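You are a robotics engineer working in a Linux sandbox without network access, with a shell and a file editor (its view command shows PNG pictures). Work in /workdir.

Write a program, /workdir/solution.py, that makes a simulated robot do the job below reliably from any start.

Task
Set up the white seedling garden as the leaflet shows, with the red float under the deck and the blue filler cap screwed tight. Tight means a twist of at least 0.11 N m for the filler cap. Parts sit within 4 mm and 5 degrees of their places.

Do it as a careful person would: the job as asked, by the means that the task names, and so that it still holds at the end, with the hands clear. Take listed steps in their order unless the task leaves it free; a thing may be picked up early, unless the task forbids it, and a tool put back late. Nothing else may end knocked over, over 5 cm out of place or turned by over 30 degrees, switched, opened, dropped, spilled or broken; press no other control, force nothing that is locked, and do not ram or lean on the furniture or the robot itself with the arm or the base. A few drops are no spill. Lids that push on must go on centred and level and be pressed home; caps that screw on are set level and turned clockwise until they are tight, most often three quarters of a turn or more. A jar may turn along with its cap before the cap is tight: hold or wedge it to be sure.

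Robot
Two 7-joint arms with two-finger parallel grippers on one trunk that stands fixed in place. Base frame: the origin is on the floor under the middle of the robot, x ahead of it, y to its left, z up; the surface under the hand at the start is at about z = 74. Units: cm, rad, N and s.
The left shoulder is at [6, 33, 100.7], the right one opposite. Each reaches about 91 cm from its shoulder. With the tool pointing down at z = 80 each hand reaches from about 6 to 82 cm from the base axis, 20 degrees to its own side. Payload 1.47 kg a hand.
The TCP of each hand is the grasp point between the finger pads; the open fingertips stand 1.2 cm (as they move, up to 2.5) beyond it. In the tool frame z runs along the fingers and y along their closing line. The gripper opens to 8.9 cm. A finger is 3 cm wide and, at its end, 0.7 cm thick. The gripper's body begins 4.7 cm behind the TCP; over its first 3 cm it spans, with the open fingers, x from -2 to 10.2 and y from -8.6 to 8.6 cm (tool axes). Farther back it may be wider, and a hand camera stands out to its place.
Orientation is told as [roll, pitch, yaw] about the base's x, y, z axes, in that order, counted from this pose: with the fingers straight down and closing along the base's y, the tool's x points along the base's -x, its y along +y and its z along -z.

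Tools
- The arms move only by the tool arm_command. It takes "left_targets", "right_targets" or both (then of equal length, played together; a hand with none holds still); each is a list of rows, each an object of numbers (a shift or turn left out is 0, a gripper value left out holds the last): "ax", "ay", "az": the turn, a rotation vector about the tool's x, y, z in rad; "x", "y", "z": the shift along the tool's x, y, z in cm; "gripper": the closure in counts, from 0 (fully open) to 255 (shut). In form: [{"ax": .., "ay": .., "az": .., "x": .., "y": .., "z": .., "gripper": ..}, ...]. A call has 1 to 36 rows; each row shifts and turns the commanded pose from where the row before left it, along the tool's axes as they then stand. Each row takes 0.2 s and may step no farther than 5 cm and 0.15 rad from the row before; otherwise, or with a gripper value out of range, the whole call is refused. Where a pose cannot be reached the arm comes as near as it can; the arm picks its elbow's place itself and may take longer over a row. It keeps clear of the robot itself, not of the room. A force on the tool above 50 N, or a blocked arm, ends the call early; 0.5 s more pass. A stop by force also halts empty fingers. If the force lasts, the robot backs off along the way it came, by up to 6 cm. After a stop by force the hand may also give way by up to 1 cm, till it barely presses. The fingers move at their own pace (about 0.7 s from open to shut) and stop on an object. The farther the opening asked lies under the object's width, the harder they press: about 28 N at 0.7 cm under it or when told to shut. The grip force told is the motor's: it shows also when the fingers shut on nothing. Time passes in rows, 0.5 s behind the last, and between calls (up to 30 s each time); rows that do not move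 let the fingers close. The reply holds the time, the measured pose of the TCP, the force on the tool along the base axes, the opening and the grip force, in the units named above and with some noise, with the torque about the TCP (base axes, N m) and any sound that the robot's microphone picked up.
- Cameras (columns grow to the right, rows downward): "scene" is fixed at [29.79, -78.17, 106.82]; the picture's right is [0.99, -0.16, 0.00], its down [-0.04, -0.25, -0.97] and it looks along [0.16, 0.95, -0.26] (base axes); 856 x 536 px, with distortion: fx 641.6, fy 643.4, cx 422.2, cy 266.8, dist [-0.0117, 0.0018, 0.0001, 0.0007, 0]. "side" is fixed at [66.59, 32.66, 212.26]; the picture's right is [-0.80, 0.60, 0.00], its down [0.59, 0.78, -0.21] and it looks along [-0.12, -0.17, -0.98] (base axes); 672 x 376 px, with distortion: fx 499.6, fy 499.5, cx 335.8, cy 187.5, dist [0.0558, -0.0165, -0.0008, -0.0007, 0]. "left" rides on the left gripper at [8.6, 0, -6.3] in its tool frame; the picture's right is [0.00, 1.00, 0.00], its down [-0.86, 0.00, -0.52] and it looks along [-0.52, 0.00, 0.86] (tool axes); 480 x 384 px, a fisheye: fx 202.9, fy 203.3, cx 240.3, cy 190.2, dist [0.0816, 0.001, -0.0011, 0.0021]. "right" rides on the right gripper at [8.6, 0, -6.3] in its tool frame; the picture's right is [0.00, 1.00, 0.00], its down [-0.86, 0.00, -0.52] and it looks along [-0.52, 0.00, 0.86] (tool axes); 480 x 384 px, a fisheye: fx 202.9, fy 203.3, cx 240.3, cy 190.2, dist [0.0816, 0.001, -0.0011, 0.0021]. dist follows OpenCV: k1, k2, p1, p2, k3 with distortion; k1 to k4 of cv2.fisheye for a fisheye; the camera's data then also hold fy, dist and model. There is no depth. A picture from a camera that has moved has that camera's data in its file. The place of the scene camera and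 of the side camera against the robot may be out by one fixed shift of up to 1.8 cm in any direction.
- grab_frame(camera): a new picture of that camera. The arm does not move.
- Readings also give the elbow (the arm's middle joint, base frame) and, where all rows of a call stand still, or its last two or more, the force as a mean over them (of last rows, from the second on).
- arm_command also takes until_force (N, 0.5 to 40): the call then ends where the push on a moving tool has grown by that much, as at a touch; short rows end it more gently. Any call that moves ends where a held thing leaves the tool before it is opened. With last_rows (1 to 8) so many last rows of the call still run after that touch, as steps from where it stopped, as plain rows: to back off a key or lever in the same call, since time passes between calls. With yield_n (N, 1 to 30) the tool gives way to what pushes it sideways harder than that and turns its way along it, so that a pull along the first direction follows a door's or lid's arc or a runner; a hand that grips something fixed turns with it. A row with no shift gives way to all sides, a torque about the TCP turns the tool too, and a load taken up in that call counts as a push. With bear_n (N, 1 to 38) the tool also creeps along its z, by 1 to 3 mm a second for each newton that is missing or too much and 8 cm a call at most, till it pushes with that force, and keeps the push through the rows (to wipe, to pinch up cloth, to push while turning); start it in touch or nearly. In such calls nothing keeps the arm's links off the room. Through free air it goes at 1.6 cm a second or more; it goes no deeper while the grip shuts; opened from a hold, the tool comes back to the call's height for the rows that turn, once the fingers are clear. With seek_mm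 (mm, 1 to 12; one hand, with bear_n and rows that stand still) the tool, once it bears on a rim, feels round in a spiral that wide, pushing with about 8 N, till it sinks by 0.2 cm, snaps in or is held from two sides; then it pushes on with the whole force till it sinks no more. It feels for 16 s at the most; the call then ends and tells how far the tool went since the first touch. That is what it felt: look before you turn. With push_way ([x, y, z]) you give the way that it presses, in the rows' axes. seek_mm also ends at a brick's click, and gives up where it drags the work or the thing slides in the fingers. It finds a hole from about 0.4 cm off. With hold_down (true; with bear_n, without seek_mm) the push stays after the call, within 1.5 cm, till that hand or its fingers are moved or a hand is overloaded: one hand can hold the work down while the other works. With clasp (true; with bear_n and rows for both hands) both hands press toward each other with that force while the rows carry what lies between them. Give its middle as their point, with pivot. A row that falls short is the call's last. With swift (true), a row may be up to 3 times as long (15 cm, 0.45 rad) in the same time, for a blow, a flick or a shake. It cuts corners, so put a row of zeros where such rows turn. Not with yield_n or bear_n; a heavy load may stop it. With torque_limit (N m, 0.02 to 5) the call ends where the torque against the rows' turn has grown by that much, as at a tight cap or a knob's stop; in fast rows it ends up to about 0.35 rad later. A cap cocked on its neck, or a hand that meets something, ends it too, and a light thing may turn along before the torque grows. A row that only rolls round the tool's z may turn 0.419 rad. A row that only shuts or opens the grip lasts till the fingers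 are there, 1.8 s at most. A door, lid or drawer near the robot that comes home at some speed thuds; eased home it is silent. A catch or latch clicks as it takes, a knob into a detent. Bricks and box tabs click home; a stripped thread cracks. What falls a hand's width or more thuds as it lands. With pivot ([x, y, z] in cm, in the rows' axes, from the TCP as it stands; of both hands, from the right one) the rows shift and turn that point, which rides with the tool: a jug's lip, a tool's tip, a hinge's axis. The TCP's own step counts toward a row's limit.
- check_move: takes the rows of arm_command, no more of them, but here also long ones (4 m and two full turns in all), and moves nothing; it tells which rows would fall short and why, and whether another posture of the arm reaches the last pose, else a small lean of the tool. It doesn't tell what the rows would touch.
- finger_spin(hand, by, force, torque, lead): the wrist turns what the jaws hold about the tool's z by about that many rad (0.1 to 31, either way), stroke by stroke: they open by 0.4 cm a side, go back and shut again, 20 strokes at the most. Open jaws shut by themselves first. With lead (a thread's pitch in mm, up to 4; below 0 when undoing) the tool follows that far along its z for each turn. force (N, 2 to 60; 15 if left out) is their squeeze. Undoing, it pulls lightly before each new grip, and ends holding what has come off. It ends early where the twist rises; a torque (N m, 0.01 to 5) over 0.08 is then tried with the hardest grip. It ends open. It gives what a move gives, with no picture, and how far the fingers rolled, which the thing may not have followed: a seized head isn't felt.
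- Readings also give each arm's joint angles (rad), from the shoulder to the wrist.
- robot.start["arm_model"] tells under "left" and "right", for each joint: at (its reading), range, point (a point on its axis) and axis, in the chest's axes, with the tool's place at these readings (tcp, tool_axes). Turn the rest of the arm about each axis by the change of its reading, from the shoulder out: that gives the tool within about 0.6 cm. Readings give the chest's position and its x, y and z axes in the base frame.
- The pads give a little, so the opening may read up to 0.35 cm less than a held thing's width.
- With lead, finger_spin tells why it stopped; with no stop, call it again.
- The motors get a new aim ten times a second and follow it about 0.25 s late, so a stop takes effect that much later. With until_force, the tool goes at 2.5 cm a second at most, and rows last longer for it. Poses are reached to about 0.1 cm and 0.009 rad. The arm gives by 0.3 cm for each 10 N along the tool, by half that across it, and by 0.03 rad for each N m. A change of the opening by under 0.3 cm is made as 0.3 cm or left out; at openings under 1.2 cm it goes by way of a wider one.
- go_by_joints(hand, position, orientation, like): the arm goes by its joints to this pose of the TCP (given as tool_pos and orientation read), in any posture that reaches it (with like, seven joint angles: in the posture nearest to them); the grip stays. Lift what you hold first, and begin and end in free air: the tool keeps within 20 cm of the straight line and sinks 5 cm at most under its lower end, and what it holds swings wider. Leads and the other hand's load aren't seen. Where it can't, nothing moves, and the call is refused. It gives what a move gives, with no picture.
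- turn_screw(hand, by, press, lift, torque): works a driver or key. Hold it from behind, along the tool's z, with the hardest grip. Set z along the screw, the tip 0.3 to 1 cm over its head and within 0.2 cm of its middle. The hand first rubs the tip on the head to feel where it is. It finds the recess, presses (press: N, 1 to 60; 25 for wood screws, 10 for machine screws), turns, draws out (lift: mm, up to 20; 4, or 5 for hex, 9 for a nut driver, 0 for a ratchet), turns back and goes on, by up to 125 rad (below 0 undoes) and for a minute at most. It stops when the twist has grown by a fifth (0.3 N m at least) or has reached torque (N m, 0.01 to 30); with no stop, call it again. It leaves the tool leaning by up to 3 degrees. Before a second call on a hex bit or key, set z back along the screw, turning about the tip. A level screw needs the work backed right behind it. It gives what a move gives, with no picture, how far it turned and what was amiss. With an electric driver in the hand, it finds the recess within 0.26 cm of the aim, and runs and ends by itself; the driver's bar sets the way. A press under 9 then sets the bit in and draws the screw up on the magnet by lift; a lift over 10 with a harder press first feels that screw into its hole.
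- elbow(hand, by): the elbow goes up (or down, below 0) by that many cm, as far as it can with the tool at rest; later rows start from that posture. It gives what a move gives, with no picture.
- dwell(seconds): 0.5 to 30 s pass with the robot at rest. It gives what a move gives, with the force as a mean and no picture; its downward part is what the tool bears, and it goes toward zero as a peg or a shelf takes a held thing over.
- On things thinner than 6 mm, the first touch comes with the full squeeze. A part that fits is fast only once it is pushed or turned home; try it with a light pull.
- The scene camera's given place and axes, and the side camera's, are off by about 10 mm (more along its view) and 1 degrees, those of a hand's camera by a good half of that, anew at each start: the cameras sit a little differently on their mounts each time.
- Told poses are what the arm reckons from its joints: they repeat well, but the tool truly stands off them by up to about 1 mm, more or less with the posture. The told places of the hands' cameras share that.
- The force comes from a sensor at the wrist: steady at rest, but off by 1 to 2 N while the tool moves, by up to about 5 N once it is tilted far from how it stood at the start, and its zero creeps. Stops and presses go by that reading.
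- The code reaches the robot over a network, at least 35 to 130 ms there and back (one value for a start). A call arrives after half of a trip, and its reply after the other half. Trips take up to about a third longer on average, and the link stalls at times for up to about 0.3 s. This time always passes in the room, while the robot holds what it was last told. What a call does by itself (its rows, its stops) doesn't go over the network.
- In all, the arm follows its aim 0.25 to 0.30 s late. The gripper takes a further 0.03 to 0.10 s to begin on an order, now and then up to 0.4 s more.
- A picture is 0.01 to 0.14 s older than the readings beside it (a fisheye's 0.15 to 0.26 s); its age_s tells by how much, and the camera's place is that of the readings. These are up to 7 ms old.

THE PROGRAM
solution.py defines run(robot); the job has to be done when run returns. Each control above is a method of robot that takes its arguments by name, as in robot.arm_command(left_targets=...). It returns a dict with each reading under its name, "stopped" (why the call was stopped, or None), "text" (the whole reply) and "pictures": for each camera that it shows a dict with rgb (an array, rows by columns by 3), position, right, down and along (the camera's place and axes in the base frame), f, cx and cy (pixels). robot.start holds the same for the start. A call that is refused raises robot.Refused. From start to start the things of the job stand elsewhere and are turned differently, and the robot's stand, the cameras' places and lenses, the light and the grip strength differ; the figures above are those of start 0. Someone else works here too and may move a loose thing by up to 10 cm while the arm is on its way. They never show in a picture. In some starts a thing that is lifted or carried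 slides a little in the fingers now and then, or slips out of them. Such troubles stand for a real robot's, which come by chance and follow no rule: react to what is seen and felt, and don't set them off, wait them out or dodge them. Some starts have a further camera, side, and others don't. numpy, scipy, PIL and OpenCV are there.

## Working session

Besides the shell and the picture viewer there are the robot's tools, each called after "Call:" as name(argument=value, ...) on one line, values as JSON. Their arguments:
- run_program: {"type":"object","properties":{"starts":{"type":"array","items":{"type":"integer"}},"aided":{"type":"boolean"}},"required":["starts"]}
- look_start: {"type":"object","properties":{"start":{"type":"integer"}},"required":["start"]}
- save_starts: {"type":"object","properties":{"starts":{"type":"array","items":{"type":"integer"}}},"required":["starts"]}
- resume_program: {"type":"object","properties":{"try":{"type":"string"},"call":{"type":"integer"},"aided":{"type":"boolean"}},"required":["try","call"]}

Start 0 reads:
time_s: 0.0
left_tool_pos: [34.86, 17.88, 110.93]
left_orientation: [0.0, 0.0, 0.0]
left_wrist_force: [0.0, 0.0, 0.0]
left_torque: [0.0, 0.0, 0.0]
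left_gripper_width: 8.88
left_grip_force: 0.2
left_joint angles: [0.909, -0.534, -0.302, 2.1, -0.152, 1.555, -2.492]
left_elbow: [0.71, 42.29, 128.51]
right_tool_pos: [46.81, -14.65, 101.76]
right_orientation: [0.0, -0.002, -0.002]
right_wrist_force: [0.0, 0.0, 0.0]
right_torque: [0.0, 0.0, 0.0]
right_gripper_width: 8.88
right_grip_force: 0.1
right_joint angles: [1.822, -0.386, -1.223, 1.995, -0.377, 1.302, -2.412]
right_elbow: [13.09, -40.9, 128.5]
chest position: [-0.01, 0.0, 100.7]
chest axes: [[1.0, 0.0, 0.0], [0.0, 1.0, 0.0], [0.0, 0.0, 1.0]]
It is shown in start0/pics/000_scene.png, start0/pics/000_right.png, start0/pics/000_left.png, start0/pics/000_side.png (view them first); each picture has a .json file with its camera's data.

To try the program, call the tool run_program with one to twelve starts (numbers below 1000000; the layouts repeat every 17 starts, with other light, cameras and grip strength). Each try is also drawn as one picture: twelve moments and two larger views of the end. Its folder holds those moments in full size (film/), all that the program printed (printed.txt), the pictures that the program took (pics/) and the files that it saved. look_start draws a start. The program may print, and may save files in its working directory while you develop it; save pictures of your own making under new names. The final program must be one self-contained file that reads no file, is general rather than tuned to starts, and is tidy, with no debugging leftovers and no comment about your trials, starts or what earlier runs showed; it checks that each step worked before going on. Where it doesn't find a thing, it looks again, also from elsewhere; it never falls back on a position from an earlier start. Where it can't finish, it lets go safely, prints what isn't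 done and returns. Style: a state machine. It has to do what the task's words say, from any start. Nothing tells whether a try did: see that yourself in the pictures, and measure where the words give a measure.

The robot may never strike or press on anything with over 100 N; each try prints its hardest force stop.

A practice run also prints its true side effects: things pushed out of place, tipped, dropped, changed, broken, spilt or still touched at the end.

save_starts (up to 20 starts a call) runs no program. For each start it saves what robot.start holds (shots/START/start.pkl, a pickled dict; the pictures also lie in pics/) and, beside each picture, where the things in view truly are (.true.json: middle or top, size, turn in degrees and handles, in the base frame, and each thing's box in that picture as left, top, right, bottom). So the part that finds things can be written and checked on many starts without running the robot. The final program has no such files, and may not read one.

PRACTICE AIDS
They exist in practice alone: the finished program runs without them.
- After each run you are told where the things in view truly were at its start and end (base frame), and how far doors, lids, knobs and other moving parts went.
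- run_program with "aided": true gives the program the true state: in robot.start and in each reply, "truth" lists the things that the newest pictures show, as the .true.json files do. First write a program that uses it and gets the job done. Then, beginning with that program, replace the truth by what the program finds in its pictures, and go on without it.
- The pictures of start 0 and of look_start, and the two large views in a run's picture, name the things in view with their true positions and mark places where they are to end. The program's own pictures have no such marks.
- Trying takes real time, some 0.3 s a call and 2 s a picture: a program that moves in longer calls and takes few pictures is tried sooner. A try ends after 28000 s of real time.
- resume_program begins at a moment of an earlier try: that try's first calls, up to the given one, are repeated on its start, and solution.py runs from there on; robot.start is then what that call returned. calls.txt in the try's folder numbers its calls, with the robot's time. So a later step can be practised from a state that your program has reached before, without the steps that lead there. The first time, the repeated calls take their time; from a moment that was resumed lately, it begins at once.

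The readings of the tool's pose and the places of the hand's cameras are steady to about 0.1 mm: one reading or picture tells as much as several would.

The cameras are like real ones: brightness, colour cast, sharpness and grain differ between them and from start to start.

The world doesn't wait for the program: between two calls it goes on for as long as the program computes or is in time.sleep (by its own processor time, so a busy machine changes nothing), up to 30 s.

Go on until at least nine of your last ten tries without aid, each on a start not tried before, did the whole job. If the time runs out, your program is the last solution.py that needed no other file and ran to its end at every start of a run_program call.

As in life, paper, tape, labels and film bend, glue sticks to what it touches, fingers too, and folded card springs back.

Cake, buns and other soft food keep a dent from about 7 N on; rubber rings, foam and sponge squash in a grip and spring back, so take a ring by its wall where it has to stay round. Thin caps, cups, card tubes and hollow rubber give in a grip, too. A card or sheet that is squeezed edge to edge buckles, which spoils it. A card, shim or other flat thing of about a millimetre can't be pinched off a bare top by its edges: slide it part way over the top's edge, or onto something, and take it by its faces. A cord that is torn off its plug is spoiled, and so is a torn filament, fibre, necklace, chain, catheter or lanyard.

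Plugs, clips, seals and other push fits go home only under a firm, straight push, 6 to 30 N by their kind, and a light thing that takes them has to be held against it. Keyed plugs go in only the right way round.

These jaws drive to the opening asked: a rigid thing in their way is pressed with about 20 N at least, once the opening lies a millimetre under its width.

```bash
cd /workdir; ls -laR . | head -50; cat start0/pics/*.json; nproc; free -g; python3 -c "import cv2, scipy, numpy; print(cv2.__version__, scipy.__version__, numpy.__version__)"; pip list 2>/dev/null
```

```text
.:
total 16
drwxr-xr-x  4 agent agent 4096 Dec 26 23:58 .
drwxr-xr-x 22 root  root  4096 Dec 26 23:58 ..
drwxr-xr-x  2 agent agent 4096 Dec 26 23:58 pics
drwxr-xr-x  3 agent agent 4096 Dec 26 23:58 start0

./pics:
total 8
drwxr-xr-x 2 agent agent 4096 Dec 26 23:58 .
drwxr-xr-x 4 agent agent 4096 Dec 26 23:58 ..

./start0:
total 12
drwxr-xr-x 3 agent agent 4096 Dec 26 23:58 .
drwxr-xr-x 4 agent agent 4096 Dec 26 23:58 ..
drwxr-xr-x 2 agent agent 4096 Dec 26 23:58 pics

./start0/pics:
total 1540
drwxr-xr-x 2 agent agent   4096 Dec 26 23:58 .
drwxr-xr-x 3 agent agent   4096 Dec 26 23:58 ..
-rw-r--r-- 1 agent agent    267 Jan  1  1970 000_left.json
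-rw-r--r-- 1 agent agent 270055 Jan  1  1970 000_left.png
-rw-r--r-- 1 agent agent    271 Jan  1  1970 000_right.json
-rw-r--r-- 1 agent agent 253683 Jan  1  1970 000_right.png
-rw-r--r-- 1 agent agent    274 Jan  1  1970 000_scene.json
-rw-r--r-- 1 agent agent 642954 Jan  1  1970 000_scene.png
-rw-r--r-- 1 agent agent    274 Jan  1  1970 000_side.json
-rw-r--r-- 1 agent agent 381584 Jan  1  1970 000_side.png
{"position": [26.17, 17.85, 117.2], "right": [0.0009, 1.0, -0.0007], "down": [0.8555, -0.0005, 0.5178], "along": [0.5178, -0.001, -0.8555], "f": 202.9, "cx": 240.3, "cy": 190.2, "fy": 203.3, "dist": [0.0816, 0.001, -0.0011, 0.0021], "model": "fisheye", "age_s": 0.24}{"position": [38.06, -14.67, 108.07], "right": [0.0027, 1.0, -0.0003], "down": [0.8549, -0.0022, 0.5189], "along": [0.5189, -0.0016, -0.8549], "f": 202.9, "cx": 240.3, "cy": 190.2, "fy": 203.3, "dist": [0.0816, 0.001, -0.0011, 0.0021], "model": "fisheye", "age_s": 0.217}{"position": [29.79, -78.17, 106.82], "right": [0.9867, -0.1625, 0.0], "down": [-0.0418, -0.2538, -0.9664], "along": [0.157, 0.9535, -0.2572], "f": 641.6, "cx": 422.2, "cy": 266.8, "fy": 643.4, "dist": [-0.0117, 0.0018, 0.0001, 0.0007, 0], "model": "radial", "age_s": 0.045}{"position": [66.59, 32.66, 212.26], "right": [-0.8006, 0.5992, 0.0], "down": [0.5861, 0.783, -0.2085], "along": [-0.1249, -0.1669, -0.978], "f": 499.6, "cx": 335.8, "cy": 187.5, "fy": 499.5, "dist": [0.0558, -0.0165, -0.0008, -0.0007, 0], "model": "radial", "age_s": 0.046}2
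               total        used        free      shared  buff/cache   available
Mem:               3           0           3           0           0           3
Swap:              0           0           0
4.12.0 1.16.1 2.3.5
```

View /workdir/start0/pics/000_scene.png

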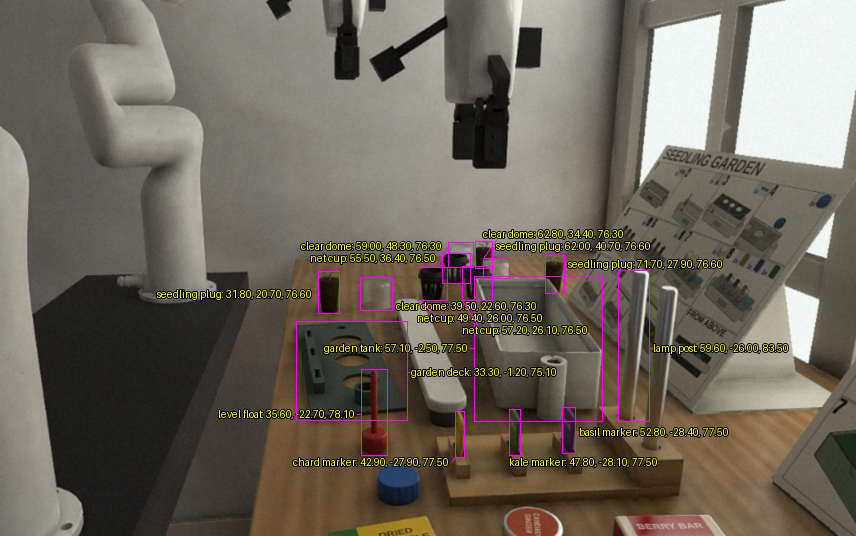

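View /workdir/start0/pics/000_right.png

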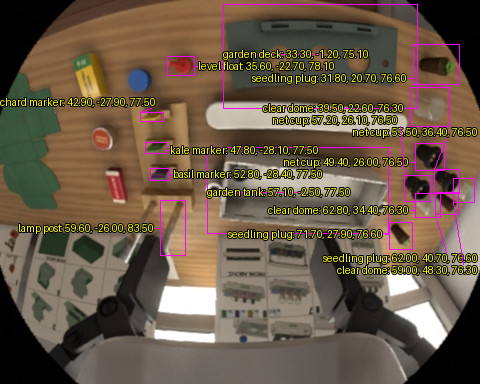

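View /workdir/start0/pics/000_left.png

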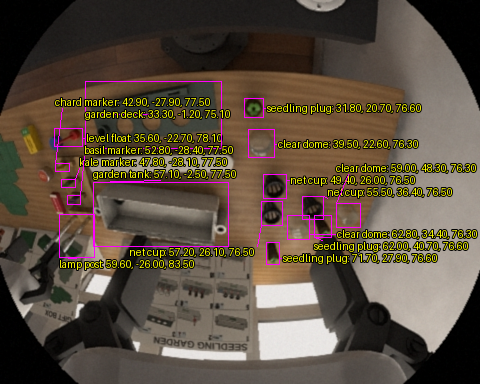

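View /workdir/start0/pics/000_side.png

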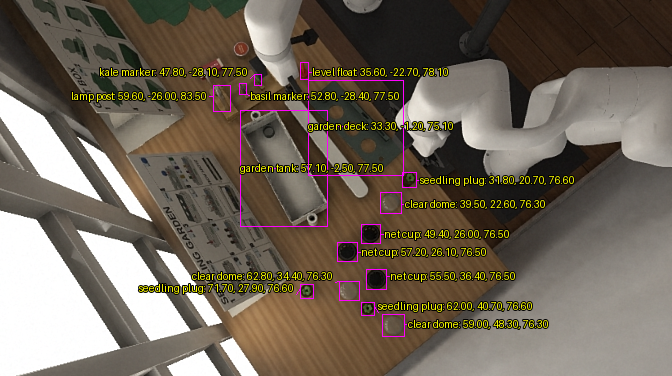

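Call:
save_starts(starts=[0,1,2,3,4,5,6,7,8,9,10,11,12,13,14,15,16])

```text
shots/0: start.pkl, pics/000_scene.true.json, pics/000_right.true.json, pics/000_left.true.json, pics/000_side.true.json
shots/1: start.pkl, pics/000_scene.true.json, pics/000_right.true.json, pics/000_left.true.json, pics/000_side.true.json
shots/2: start.pkl, pics/000_scene.true.json, pics/000_right.true.json, pics/000_left.true.json, pics/000_side.true.json
shots/3: start.pkl, pics/000_scene.true.json, pics/000_right.true.json, pics/000_left.true.json, pics/000_side.true.json
shots/4: start.pkl, pics/000_scene.true.json, pics/000_right.true.json, pics/000_left.true.json, pics/000_side.true.json
shots/5: start.pkl, pics/000_scene.true.json, pics/000_right.true.json, pics/000_left.true.json, pics/000_side.true.json
shots/6: start.pkl, pics/000_scene.true.json, pics/000_right.true.json, pics/000_left.true.json, pics/000_side.true.json
shots/7: start.pkl, pics/000_scene.true.json, pics/000_right.true.json, pics/000_left.true.json, pics/000_side.true.json
shots/8: start.pkl, pics/000_scene.true.json, pics/000_right.true.json, pics/000_left.true.json, pics/000_side.true.json
shots/9: start.pkl, pics/000_scene.true.json, pics/000_right.true.json, pics/000_left.true.json, pics/000_side.true.json
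shots/10: start.pkl, pics/000_scene.true.json, pics/000_right.true.json, pics/000_left.true.json, pics/000_side.true.json
shots/11: start.pkl, pics/000_scene.true.json, pics/000_right.true.json, pics/000_left.true.json, pics/000_side.true.json
shots/12: start.pkl, pics/000_scene.true.json, pics/000_right.true.json, pics/000_left.true.json, pics/000_side.true.json
shots/13: start.pkl, pics/000_scene.true.json, pics/000_right.true.json, pics/000_left.true.json, pics/000_side.true.json
shots/14: start.pkl, pics/000_scene.true.json, pics/000_right.true.json, pics/000_left.true.json, pics/000_side.true.json
shots/15: start.pkl, pics/000_scene.true.json, pics/000_right.true.json, pics/000_left.true.json, pics/000_side.true.json
shots/16: start.pkl, pics/000_scene.true.json, pics/000_right.true.json, pics/000_left.true.json, pics/000_side.true.json
```

```bash
cd /workdir; ls shots/0 shots/0/pics; cat shots/0/pics/000_scene.true.json; echo; cat shots/0/pics/000_side.true.json; python3 -c "
import pickle
d=pickle.load(open('shots/0/start.pkl','rb'))
for k,v in d.items():
    if k=='pictures':
        for c,p in v.items(): print(c,{a:(b if a!='rgb' else b.shape) for a,b in p.items()})
    else: print(k,repr(v))
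"
```

```text
shots/0:
pics
start.pkl

shots/0/pics:
000_left.json
000_left.png
000_left.true.json
000_right.json
000_right.png
000_right.true.json
000_scene.json
000_scene.png
000_scene.true.json
000_side.json
000_side.png
000_side.true.json
{"time_s": 0.0, "things": [{"name": "garden tank", "centre": [57.1, -2.5, 77.5], "size": [35.3, 11.0, 7.0], "yaw": 82.0, "tilt": 0, "foot_top_z": [74.0, 81.0], "box": [474, 276, 602, 421]}, {"name": "level float", "centre": [35.6, -22.7, 78.1], "size": [2.5, 2.5, 8.2], "yaw": -84.0, "tilt": 0, "foot_top_z": [74.0, 82.2], "box": [361, 369, 387, 455]}, {"name": "garden deck", "centre": [33.3, -1.2, 75.1], "size": [29.3, 10.3, 2.2], "yaw": -85.0, "tilt": 0, "foot_top_z": [74.0, 76.2], "box": [296, 321, 407, 420]}, {"name": "net cup", "centre": [55.5, 36.4, 76.5], "size": [5.2, 5.2, 5.0], "yaw": -81.0, "tilt": 0, "foot_top_z": [74.0, 79.0], "box": [442, 253, 470, 283]}, {"name": "seedling plug", "centre": [31.8, 20.7, 76.6], "size": [3.3, 3.3, 5.2], "yaw": -78.0, "tilt": 0, "foot_top_z": [74.0, 79.2], "box": [318, 271, 339, 313]}, {"name": "clear dome", "centre": [39.5, 22.6, 76.3], "size": [5.2, 5.2, 4.6], "yaw": 67.0, "tilt": 0, "foot_top_z": [74.0, 78.6], "box": [360, 277, 392, 310]}, {"name": "kale marker", "centre": [47.8, -28.1, 77.5], "size": [2.4, 0.3, 4.6], "yaw": -93.0, "tilt": 0, "foot_top_z": [75.2, 79.8], "box": [509, 409, 520, 455]}, {"name": "net cup", "centre": [49.4, 26.0, 76.5], "size": [5.2, 5.2, 5.0], "yaw": 179.0, "tilt": 0, "foot_top_z": [74.0, 79.0], "box": [417, 267, 447, 300]}, {"name": "seedling plug", "centre": [62.0, 40.7, 76.6], "size": [3.3, 3.3, 5.2], "yaw": 84.0, "tilt": 0, "foot_top_z": [74.0, 79.2], "box": [475, 241, 492, 268]}, {"name": "clear dome", "centre": [62.8, 34.4, 76.3], "size": [5.2, 5.2, 4.6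], "yaw": 95.0, "tilt": 0, "foot_top_z": [74.0, 78.6], "box": [483, 258, 509, 278]}, {"name": "basil marker", "centre": [52.8, -28.4, 77.5], "size": [2.4, 0.3, 4.6], "yaw": -93.0, "tilt": 0, "foot_top_z": [75.2, 79.8], "box": [562, 407, 575, 453]}, {"name": "net cup", "centre": [57.2, 26.1, 76.5], "size": [5.2, 5.2, 5.0], "yaw": -52.0, "tilt": 0, "foot_top_z": [74.0, 79.0], "box": [462, 266, 492, 300]}, {"name": "seedling plug", "centre": [71.7, 27.9, 76.6], "size": [3.3, 3.3, 5.2], "yaw": 22.0, "tilt": 0, "foot_top_z": [74.0, 79.2], "box": [545, 255, 564, 293]}, {"name": "clear dome", "centre": [59.0, 48.3, 76.3], "size": [5.2, 5.2, 4.6], "yaw": 87.0, "tilt": 0, "foot_top_z": [74.0, 78.6], "box": [448, 242, 473, 267]}, {"name": "chard marker", "centre": [42.9, -27.9, 77.5], "size": [2.4, 0.3, 4.6], "yaw": -93.0, "tilt": 0, "foot_top_z": [75.2, 79.8], "box": [455, 411, 464, 457]}, {"name": "lamp post", "centre": [59.6, -26.0, 83.5], "size": [1.4, 1.4, 17.0], "yaw": -93.0, "tilt": 0, "foot_top_z": [75.0, 92.0], "box": [618, 270, 649, 421]}]}
{"time_s": 0.0, "things": [{"name": "garden tank", "centre": [57.1, -2.5, 77.5], "size": [35.3, 11.0, 7.0], "yaw": 82.0, "tilt": 0, "foot_top_z": [74.0, 81.0], "box": [240, 110, 327, 226]}, {"name": "level float", "centre": [35.6, -22.7, 78.1], "size": [2.5, 2.5, 8.2], "yaw": -84.0, "tilt": 0, "foot_top_z": [74.0, 82.2], "box": [300, 62, 308, 79]}, {"name": "garden deck", "centre": [33.3, -1.2, 75.1], "size": [29.3, 10.3, 2.2], "yaw": -85.0, "tilt": 0, "foot_top_z": [74.0, 76.2], "box": [308, 80, 403, 175]}, {"name": "net cup", "centre": [55.5, 36.4, 76.5], "size": [5.2, 5.2, 5.0], "yaw": -81.0, "tilt": 0, "foot_top_z": [74.0, 79.0], "box": [366, 269, 386, 289]}, {"name": "seedling plug", "centre": [31.8, 20.7, 76.6], "size": [3.3, 3.3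, 5.2], "yaw": -78.0, "tilt": 0, "foot_top_z": [74.0, 79.2], "box": [402, 172, 416, 187]}, {"name": "clear dome", "centre": [39.5, 22.6, 76.3], "size": [5.2, 5.2, 4.6], "yaw": 67.0, "tilt": 0, "foot_top_z": [74.0, 78.6], "box": [380, 192, 401, 213]}, {"name": "kale marker", "centre": [47.8, -28.1, 77.5], "size": [2.4, 0.3, 4.6], "yaw": -93.0, "tilt": 0, "foot_top_z": [75.2, 79.8], "box": [254, 74, 261, 85]}, {"name": "net cup", "centre": [49.4, 26.0, 76.5], "size": [5.2, 5.2, 5.0], "yaw": 179.0, "tilt": 0, "foot_top_z": [74.0, 79.0], "box": [361, 224, 380, 243]}, {"name": "seedling plug", "centre": [62.0, 40.7, 76.6], "size": [3.3, 3.3, 5.2], "yaw": 84.0, "tilt": 0, "foot_top_z": [74.0, 79.2], "box": [361, 302, 374, 315]}, {"name": "clear dome", "centre": [62.8, 34.4, 76.3], "size": [5.2, 5.2, 4.6], "yaw": 95.0, "tilt": 0, "foot_top_z": [74.0, 78.6], "box": [339, 281, 359, 300]}, {"name": "basil marker", "centre": [52.8, -28.4, 77.5], "size": [2.4, 0.3, 4.6], "yaw": -93.0, "tilt": 0, "foot_top_z": [75.2, 79.8], "box": [239, 83, 246, 94]}, {"name": "net cup", "centre": [57.2, 26.1, 76.5], "size": [5.2, 5.2, 5.0], "yaw": -52.0, "tilt": 0, "foot_top_z": [74.0, 79.0], "box": [337, 242, 357, 261]}, {"name": "seedling plug", "centre": [71.7, 27.9, 76.6], "size": [3.3, 3.3, 5.2], "yaw": 22.0, "tilt": 0, "foot_top_z": [74.0, 79.2], "box": [300, 284, 313, 298]}, {"name": "clear dome", "centre": [59.0, 48.3, 76.3], "size": [5.2, 5.2, 4.6], "yaw": 87.0, "tilt": 0, "foot_top_z": [74.0, 78.6], "box": [382, 314, 404, 336]}, {"name": "chard marker", "centre": [42.9, -27.9, 77.5], "size": [2.4, 0.3, 4.6], "yaw": -93.0, "tilt": 0, "foot_top_z": [75.2, 79.8]}, {"name": "lamp post", "centre": [59.6, -26.0, 83.5], "size": [1.4, 1.4, 17.0], "yaw": -93.0, "tilt": 0, "foot_top_z": [75.0, 92.0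], "box": [213, 85, 230, 111]}]}stopped None
text 'time_s: 0.0\nleft_tool_pos: [34.86, 17.88, 110.93]\nleft_orientation: [0.0, 0.0, 0.0]\nleft_wrist_force: [0.0, 0.0, 0.0]\nleft_torque: [0.0, 0.0, 0.0]\nleft_gripper_width: 8.88\nleft_grip_force: 0.2\nleft_joint angles: [0.909, -0.534, -0.302, 2.1, -0.152, 1.555, -2.492]\nleft_elbow: [0.71, 42.29, 128.51]\nright_tool_pos: [46.81, -14.65, 101.76]\nright_orientation: [0.0, -0.002, -0.002]\nright_wrist_force: [0.0, 0.0, 0.0]\nright_torque: [0.0, 0.0, 0.0]\nright_gripper_width: 8.88\nright_grip_force: 0.1\nright_joint angles: [1.822, -0.386, -1.223, 1.995, -0.377, 1.302, -2.412]\nright_elbow: [13.09, -40.9, 128.5]\nchest position: [-0.01, 0.0, 100.7]\nchest axes: [[1.0, 0.0, 0.0], [0.0, 1.0, 0.0], [0.0, 0.0, 1.0]]'
time_s 0.0
left_tool_pos [34.86, 17.88, 110.93]
left_orientation [0.0, 0.0, 0.0]
left_wrist_force [0.0, 0.0, 0.0]
left_torque [0.0, 0.0, 0.0]
left_gripper_width 8.88
left_grip_force 0.2
left_joint angles [0.909, -0.534, -0.302, 2.1, -0.152, 1.555, -2.492]
left_elbow [0.71, 42.29, 128.51]
right_tool_pos [46.81, -14.65, 101.76]
right_orientation [0.0, -0.002, -0.002]
right_wrist_force [0.0, 0.0, 0.0]
right_torque [0.0, 0.0, 0.0]
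right_gripper_width 8.88
right_grip_force 0.1
right_joint angles [1.822, -0.386, -1.223, 1.995, -0.377, 1.302, -2.412]
right_elbow [13.09, -40.9, 128.5]
chest position [-0.01, 0.0, 100.7]
chest axes [[1.0, 0.0, 0.0], [0.0, 1.0, 0.0], [0.0, 0.0, 1.0]]
scene {'position': array([ 29.79, -78.17, 106.82]), 'right': array([ 0.9867, -0.1625,  0.    ]), 'down': array([-0.0418, -0.2538, -0.9664]), 'along': array([ 0.157 ,  0.9535, -0.2572]), 'f': 641.6, 'cx': 422.2, 'cy': 266.8, 'fy': 643.4, 'dist': array([-0.0117,  0.0018,  0.0001,  0.0007,  0.    ]), 'model': 'radial', 'age_s': 0.045, 'rgb': (536, 856, 3)}
right {'position': array([ 38.06, -14.67, 108.07]), 'right': array([ 2.7e-03,  1.0e+00, -3.0e-04]), 'down': array([ 0.8549, -0.0022,  0.5189]), 'along': array([ 0.5189, -0.0016, -0.8549]), 'f': 202.9, 'cx': 240.3, 'cy': 190.2, 'fy': 203.3, 'dist': array([ 0.0816,  0.001 , -0.0011,  0.0021]), 'model': 'fisheye', 'age_s': 0.217, 'rgb': (384, 480, 3)}
left {'position': array([ 26.17,  17.85, 117.2 ]), 'right': array([ 9.e-04,  1.e+00, -7.e-04]), 'down': array([ 8.555e-01, -5.000e-04,  5.178e-01]), 'along': array([ 0.5178, -0.001 , -0.8555]), 'f': 202.9, 'cx': 240.3, 'cy': 190.2, 'fy': 203.3, 'dist': array([ 0.0816,  0.001 , -0.0011,  0.0021]), 'model': 'fisheye', 'age_s': 0.24, 'rgb': (384, 480, 3)}
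side {'position': array([ 66.59,  32.66, 212.26]), 'right': array([-0.8006,  0.5992,  0.    ]), 'down': array([ 0.5861,  0.783 , -0.2085]), 'along': array([-0.1249, -0.1669, -0.978 ]), 'f': 499.6, 'cx': 335.8, 'cy': 187.5, 'fy': 499.5, 'dist': array([ 0.0558, -0.0165, -0.0008, -0.0007,  0.    ]), 'model': 'radial', 'age_s': 0.046, 'rgb': (376, 672, 3)}
arm_model {'left': {'at': [0.90914, -0.53407, -0.30194, 2.10015, -0.15202, 1.55526, -2.49198], 'range': [[-3.05433, 3.05433], [-2.02458, 2.05949], [-3.05433, 3.05433], [-0.05236, 3.15905], [-3.05433, 3.05433], [-1.65806, 3.10669], [-3.05433, 3.05433]], 'point': [[6.0, 33.0, 0.0], [6.0, 33.0, 0.0], [-3.16, 44.77, 25.22], [0.72, 42.32, 27.77], [28.79, 22.48, 34.91], [28.79, 22.48, 34.91], [34.85, 17.88, 25.22]], 'axis': [[0.0, 0.0, -1.0], [0.789, 0.6144, 0.0], [0.3128, -0.4016, -0.8608], [0.596, 0.7886, -0.1514], [-0.7963, 0.6047, 0.0151], [0.6048, 0.7964, 0.0001], [-0.0004, 0.0002, 1.0]], 'slides': [False, False, False, False, False, False, False], 'tcp': [34.86, 17.88, 10.24], 'tool_axes': [[-1.0, -0.0002, -0.0004], [-0.0002, 1.0, -0.0002], [0.0004, -0.0002, -1.0]]}, 'right': {'at': [1.82265, -0.38624, -1.22348, 1.99404, -0.37682, 1.30254, -2.41187], 'range': [[-3.05433, 3.05433], [-2.02458, 2.05949], [-3.05433, 3.05433], [-0.05236, 3.15905], [-3.05433, 3.05433], [-1.65806, 3.10669], [-3.05433, 3.05433]], 'point': [[6.0, -33.0, 0.0], [6.0, -33.0, 0.0], [8.75, -43.69, 27.14], [13.12, -40.85, 27.82], [41.09, -19.73, 25.74], [41.09, -19.73, 25.74], [46.78, -14.66, 16.05]], 'axis': [[0.0, 0.0, 1.0], [-0.9684, -0.2492, 0.0], [0.0939, -0.3648, 0.9264], [-0.5468, 0.7587, 0.3542], [0.72, 0.6419, -0.2636], [-0.6657, 0.7463, -0.0009], [0.0017, 0.0003, -1.0]], 'slides': [False, False, False, False, False, False, False], 'tcp': [46.8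, -14.66, 1.07], 'tool_axes': [[-1.0, 0.0014, -0.0017], [0.0014, 1.0, 0.0003], [0.0017, 0.0003, -1.0]]}}
```

View /workdir/shots/0/pics/000_scene.png

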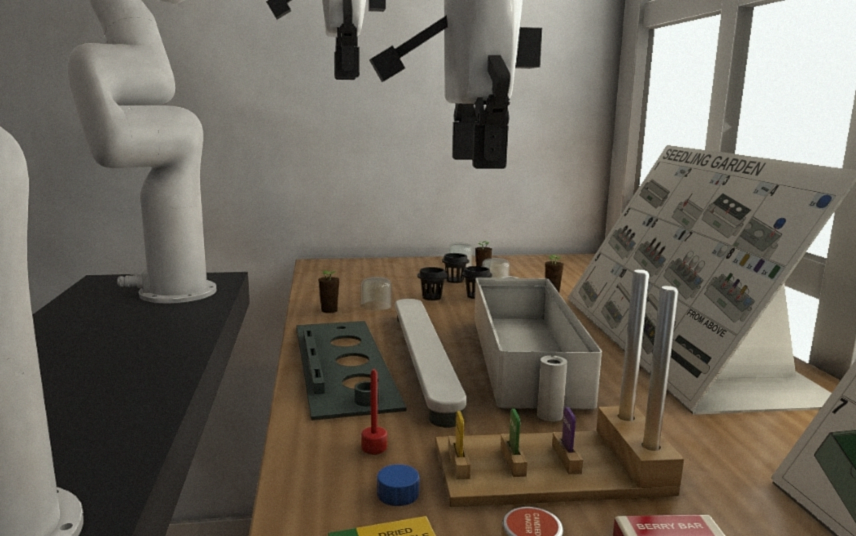

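```bash
cd /workdir; mkdir -p v; cat > mont.py <<'E'
import sys, cv2, numpy as np
def mont(files, cols, out, scale=1.0, labels=None):
    ims=[]
    for i,f in enumerate(files):
        im=cv2.imread(f) if isinstance(f,str) else f
        if im is None: im=np.zeros_like(ims[0]) if ims else np.zeros((384,480,3),np.uint8)
        else: im=cv2.resize(im,None,fx=scale,fy=scale,interpolation=cv2.INTER_AREA if scale<1 else cv2.INTER_CUBIC)
        if labels: cv2.putText(im,str(labels[i]),(5,20),0,0.6,(0,255,255),2)
        ims.append(im)
    h=max(i.shape[0] for i in ims); w=max(i.shape[1] for i in ims)
    rows=(len(ims)+cols-1)//cols
    M=np.zeros((rows*h,cols*w,3),np.uint8)
    for k,im in enumerate(ims):
        M[(k//cols)*h:(k//cols)*h+im.shape[0],(k%cols)*w:(k%cols)*w+im.shape[1]]=im
    cv2.imwrite(out,M)
if __name__=='__main__':
    out=sys.argv[1]; cols=int(sys.argv[2]); sc=float(sys.argv[3]); fs=sys.argv[4:]
    mont(fs,cols,out,sc,[f.split('/')[-1][:-4] for f in fs])
E
python3 -c "
from mont import mont
mont([f'shots/{i}/pics/000_scene.png' for i in range(1,10)],3,'v/a.png',0.7,list(range(1,10)))
mont([f'shots/{i}/pics/000_scene.png' for i in range(10,17)],3,'v/b.png',0.7,list(range(10,17)))
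import json,glob
for i in range(17):
    T={}
    for f in glob.glob(f'shots/{i}/pics/*.true.json'):
        for t in json.load(open(f))['things']:
            T[(t['name'],tuple(t['centre']))]=t
    print(i,'; '.join(f\"{t['name'].split()[-1] if 'marker' not in t['name'] else t['name'][:5]} {t['centre'][0]:.0f},{t['centre'][1]:.0f}\"+(f\" y{t['yaw']:.0f}\" if t['name'] in('garden tank','garden deck','kale marker','lamp post') or 'bar' in t['name'] else '') for k,t in sorted(T.items())))
    if i<3: print({t['name']:(t['size'],t['foot_top_z']) for t in T.values()})
"
```

```text
0 basil 53,-28; chard 43,-28; dome 40,23; dome 59,48; dome 63,34; deck 33,-1 y-85; tank 57,-2 y82; kale  48,-28 y-93; post 60,-26 y-93; float 36,-23; cup 49,26; cup 56,36; cup 57,26; plug 32,21; plug 62,41; plug 72,28
{'garden tank': ([35.3, 11.0, 7.0], [74.0, 81.0]), 'level float': ([2.5, 2.5, 8.2], [74.0, 82.2]), 'garden deck': ([29.3, 10.3, 2.2], [74.0, 76.2]), 'net cup': ([5.2, 5.2, 5.0], [74.0, 79.0]), 'seedling plug': ([3.3, 3.3, 5.2], [74.0, 79.2]), 'clear dome': ([5.2, 5.2, 4.6], [74.0, 78.6]), 'kale marker': ([2.4, 0.3, 4.6], [75.2, 79.8]), 'basil marker': ([2.4, 0.3, 4.6], [75.2, 79.8]), 'chard marker': ([2.4, 0.3, 4.6], [75.2, 79.8]), 'lamp post': ([1.4, 1.4, 17.0], [75.0, 92.0])}
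1 basil 58,-38; chard 48,-39; dome 39,38; dome 46,28; dome 52,15; deck 40,-10 y-90; tank 63,-12 y-89; kale  53,-38 y-86; post 64,-35 y-86; float 39,-29; cup 37,22; cup 58,26; cup 60,13; plug 32,9; plug 38,12; plug 68,41
{'garden tank': ([35.3, 11.0, 7.0], [74.0, 81.0]), 'level float': ([2.5, 2.5, 8.2], [74.0, 82.2]), 'garden deck': ([29.3, 10.3, 2.2], [74.0, 76.2]), 'net cup': ([5.2, 5.2, 5.0], [74.0, 79.0]), 'seedling plug': ([3.3, 3.3, 5.2], [74.0, 79.2]), 'clear dome': ([5.2, 5.2, 4.6], [74.0, 78.6]), 'kale marker': ([2.4, 0.3, 4.6], [75.2, 79.8]), 'basil marker': ([2.4, 0.3, 4.6], [75.2, 79.8]), 'chard marker': ([2.4, 0.3, 4.6], [75.2, 79.8]), 'lamp post': ([1.4, 1.4, 17.0], [75.0, 92.0])}
2 basil 58,-36; chard 48,-36; dome 55,39; dome 63,20; dome 80,14; deck 46,-8 y-89; tank 69,-11 y-93; kale  53,-36 y-91; post 64,-33 y-91; float 50,-27; cup 41,38; cup 49,16; cup 78,36; plug 44,29; plug 56,26; plug 70,17
{'garden tank': ([35.3, 11.0, 7.0], [74.0, 81.0]), 'level float': ([2.5, 2.5, 8.2], [74.0, 82.2]), 'garden deck': ([29.3, 10.3, 2.2], [74.0, 76.2]), 'net cup': ([5.2, 5.2, 5.0], [74.0, 79.0]), 'seedling plug': ([3.3, 3.3, 5.2], [74.0, 79.2]), 'clear dome': ([5.2, 5.2, 4.6], [74.0, 78.6]), 'kale marker': ([2.4, 0.3, 4.6], [75.2, 79.8]), 'basil marker': ([2.4, 0.3, 4.6], [75.2, 79.8]), 'chard marker': ([2.4, 0.3, 4.6], [75.2, 79.8]), 'lamp post': ([1.4, 1.4, 17.0], [75.0, 92.0])}
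3 basil 61,-35; chard 51,-34; dome 44,42; dome 56,46; dome 83,34; deck 43,-3 y-91; tank 67,-6 y-98; kale  56,-34 y-92; post 68,-32 y-92; float 44,-25; cup 40,29; cup 47,18; cup 65,20; plug 48,30; plug 62,30; plug 76,26
4 basil 58,-22; chard 48,-21; dome 35,34; dome 36,53; dome 76,43; deck 39,7 y-91; tank 63,4 y-84; kale  53,-22 y-94; post 65,-20 y-94; float 35,-14; cup 43,28; cup 50,49; cup 58,31; plug 49,38; plug 62,40; plug 70,31
5 basil 62,-28; chard 52,-29; dome 56,31; dome 66,39; dome 84,36; deck 44,0 y-89; tank 67,-2 y-86; kale  57,-28 y-82; post 68,-24 y-82; float 46,-19; cup 42,26; cup 52,22; cup 70,23; plug 42,38; plug 44,51; plug 58,44
6 basil 64,-20; chard 54,-20; dome 53,25; dome 55,46; dome 65,38; deck 51,5 y-83; tank 73,5 y-90; kale  59,-20 y-92; post 71,-18 y-92; float 45,-14; cup 50,33; cup 74,28; cup 84,43; plug 53,56; plug 65,31; plug 73,37
7 basil 50,-37; chard 40,-38; dome 33,13; dome 36,24; dome 58,36; deck 29,-14 y-89; tank 52,-10 y-86; kale  45,-38 y-84; post 56,-34 y-84; float 32,-37; cup 23,22; cup 47,16; cup 52,27; plug 24,7; plug 68,28; plug 76,19
8 basil 62,-34; chard 52,-34; dome 43,37; dome 78,28; dome 84,38; deck 42,-6 y-90; tank 65,-7 y-91; kale  57,-34 y-89; post 68,-32 y-89; float 46,-31; cup 46,18; cup 52,43; cup 62,22; plug 39,26; plug 45,25; plug 58,34
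9 basil 54,-38; chard 44,-38; dome 48,39; dome 48,22; dome 58,17; deck 34,-10 y-90; tank 57,-8 y-93; kale  49,-38 y-90; post 61,-35 y-90; float 31,-29; cup 29,16; cup 46,14; cup 74,33; plug 32,24; plug 37,14; plug 55,36
10 basil 58,-38; chard 48,-39; dome 39,36; dome 62,28; dome 76,34; deck 39,-7 y-89; tank 63,-11 y-84; kale  53,-38 y-80; post 64,-34 y-80; float 39,-40; cup 35,16; cup 49,26; cup 58,17; plug 44,14; plug 50,34; plug 68,21
11 basil 64,-22; chard 54,-23; dome 41,40; dome 51,44; dome 58,52; deck 44,0 y88; tank 68,6 y-85; kale  59,-22 y-85; post 70,-18 y-85; float 48,-24; cup 43,28; cup 71,30; cup 72,53; plug 44,21; plug 53,32; plug 66,45
12 basil 62,-32; chard 53,-34; dome 56,32; dome 63,42; dome 71,41; deck 47,-5 y-89; tank 71,-6 y-91; kale  58,-33 y-80; post 68,-28 y-80; float 45,-34; cup 51,21; cup 69,19; cup 89,28; plug 54,40; plug 67,28; plug 82,21
13 basil 69,-23; chard 59,-23; dome 62,32; dome 74,41; dome 82,43; deck 48,4 y-88; tank 73,2 y-85; kale  64,-23 y-93; post 75,-21 y-93; float 54,-24; cup 47,40; cup 47,27; cup 71,55; plug 44,49; plug 66,41; plug 72,33
14 basil 65,-37; chard 55,-36; dome 51,38; dome 60,38; dome 80,30; deck 43,-3 y-87; tank 67,-8 y-96; kale  60,-36 y-95; post 72,-34 y-95; float 50,-39; cup 42,20; cup 56,27; cup 76,16; plug 47,28; plug 55,17; plug 89,16
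15 basil 62,-32; chard 52,-32; dome 43,44; dome 48,24; dome 69,27; deck 43,-13 y-90; tank 68,-8 y-87; kale  57,-32 y-90; post 69,-30 y-90; float 82,-31; cup 40,26; cup 58,23; cup 69,16; plug 46,35; plug 63,34; plug 83,36
16 basil 58,-38; chard 48,-37; dome 42,29; dome 53,13; dome 69,24; deck 38,-9 y-88; tank 63,-12 y-96; kale  53,-38 y-97; post 65,-37 y-97; float 43,-28; cup 41,17; cup 43,38; cup 58,26; plug 34,30; plug 61,17; plug 73,35
```

View /workdir/v/a.png

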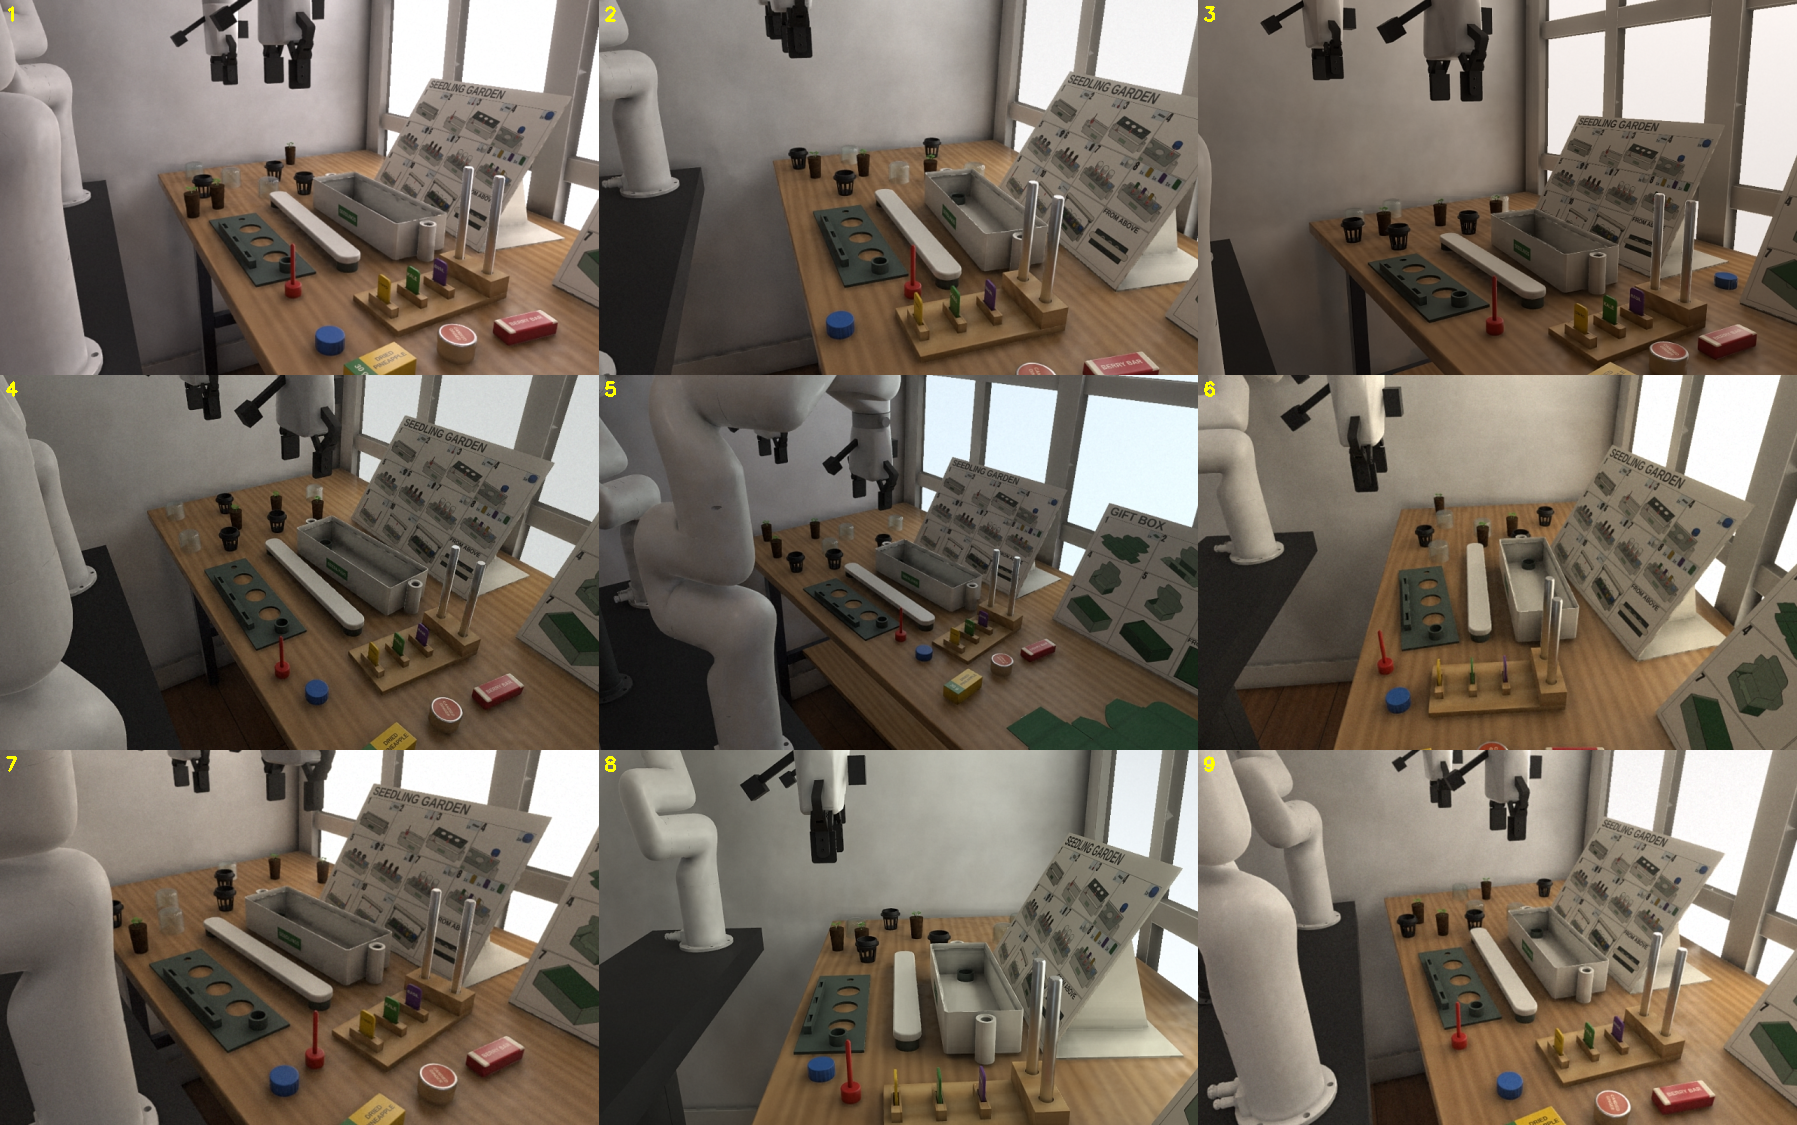

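View /workdir/v/b.png

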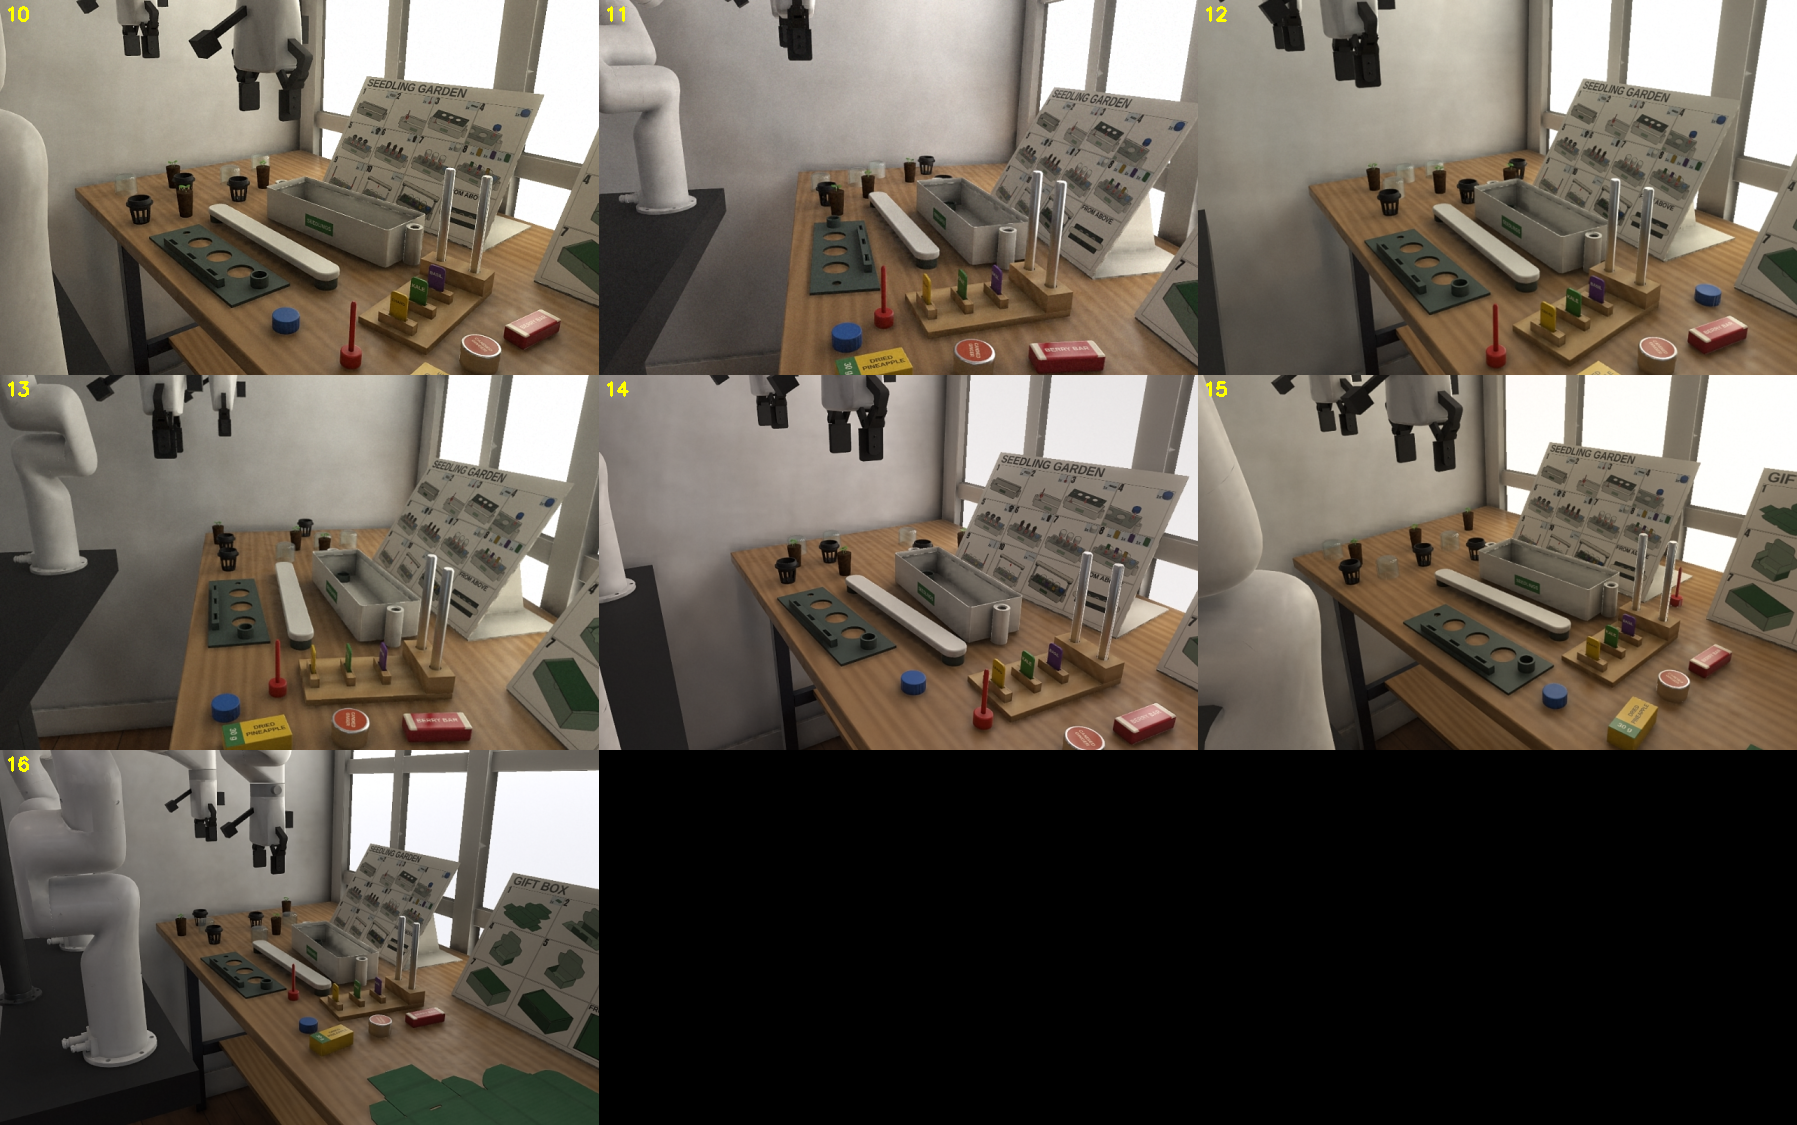

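```bash
cd /workdir; cat > lib.py <<'E'
import numpy as np, cv2, pickle, json, glob
from scipy.spatial.transform import Rotation as Rot
R0=np.diag([-1.,1.,-1.])
def ori2R(o): return Rot.from_euler('xyz',o).as_matrix()@R0
def R2ori(R): return Rot.from_matrix(R@R0).as_euler('xyz')
class Cam:
    def __init__(s,p):
        s.p=np.array(p['position'],float); M=np.array([p['right'],p['down'],p['along']],float)
        u,_,vt=np.linalg.svd(M); s.R=u@vt
        s.f=p['f']; s.fy=p.get('fy',p['f']); s.cx=p['cx']; s.cy=p['cy']; s.d=np.array(p.get('dist',[0]*5),float); s.fish=p.get('model')=='fisheye'; s.rgb=p.get('rgb')
        s.K=np.array([[s.f,0,s.cx],[0,s.fy,s.cy],[0,0,1]])
    def proj(s,P):
        P=np.asarray(P,float); q=(P-s.p)@s.R.T
        if s.fish:
            r=np.hypot(q[...,0],q[...,1])+1e-12; t=np.arctan2(r,q[...,2]); t2=t*t
            k=t*(1+t2*(s.d[0]+t2*(s.d[1]+t2*(s.d[2]+t2*s.d[3]))))/r
            return np.stack([s.cx+s.f*k*q[...,0],s.cy+s.fy*k*q[...,1]],-1)
        x=q[...,0]/q[...,2]; y=q[...,1]/q[...,2]; r2=x*x+y*y; k=1+r2*(s.d[0]+r2*(s.d[1]+r2*s.d[4]))
        xd=x*k+2*s.d[2]*x*y+s.d[3]*(r2+2*x*x); yd=y*k+s.d[2]*(r2+2*y*y)+2*s.d[3]*x*y
        return np.stack([s.cx+s.f*xd,s.cy+s.fy*yd],-1)
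    def ray(s,uv):
        uv=np.asarray(uv,float); sh=uv.shape[:-1]
        if s.fish:
            x=(uv[...,0]-s.cx)/s.f; y=(uv[...,1]-s.cy)/s.fy; td=np.hypot(x,y)+1e-12; t=td.copy()
            for _ in range(12):
                t2=t*t; t=td/(1+t2*(s.d[0]+t2*(s.d[1]+t2*(s.d[2]+t2*s.d[3]))))
            q=np.stack([np.sin(t)*x/td,np.sin(t)*y/td,np.cos(t)],-1)
        else:
            n=cv2.undistortPoints(uv.reshape(-1,1,2),s.K,s.d).reshape(*sh,2); q=np.concatenate([n,np.ones(sh+(1,))],-1); q/=np.linalg.norm(q,axis=-1,keepdims=True)
        return q@s.R
    def onz(s,uv,z):
        r=s.ray(uv); t=(z-s.p[2])/r[...,2]; return s.p+r*np.asarray(t)[...,None]
def loadcam(png):
    p=json.load(open(png[:-4]+'.json')); p['rgb']=cv2.imread(png)[...,::-1].copy(); return Cam(p)
def plane_view(cam,o,u,v,w,h,res):
    a,b=np.meshgrid((np.arange(int(w*res))+.5)/res,(np.arange(int(h*res))+.5)/res)
    P=np.asarray(o)+a[...,None]*np.asarray(u)+b[...,None]*np.asarray(v)
    uv=cam.proj(P).astype(np.float32)
    return cv2.remap(cam.rgb,uv[...,0],uv[...,1],cv2.INTER_CUBIC)
def save(n,rgb): cv2.imwrite(n,np.ascontiguousarray(rgb[...,::-1]))
def tri(cams,uvs):
    A=np.zeros((3,3));b=np.zeros(3)
    for c,uv in zip(cams,uvs):
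        r=c.ray(uv); M=np.eye(3)-np.outer(r,r); A+=M; b+=M@c.p
    return np.linalg.solve(A,b)
E
python3 -c "
from lib import *
c=loadcam('shots/0/pics/000_scene.png'); s=loadcam('shots/0/pics/000_side.png')
print(c.onz([695,413],74),c.onz([570,295],74), s.onz([186,153],74), s.onz([285,285],74))
print(tri([c,s],[[667,146],[226,313]]), tri([c,s],[[858,170],[128,155]]))
"
```

```text
[ 68.8345168  -21.32480822  74.        ] [71.69757061 20.97401156 74.        ] [ 77.13921003 -24.62023475  74.        ] [76.14476706 22.45530221 74.        ]
[87.83378822 21.62426742 98.87242351] [ 85.39969121 -20.71580711  99.85981369]
```

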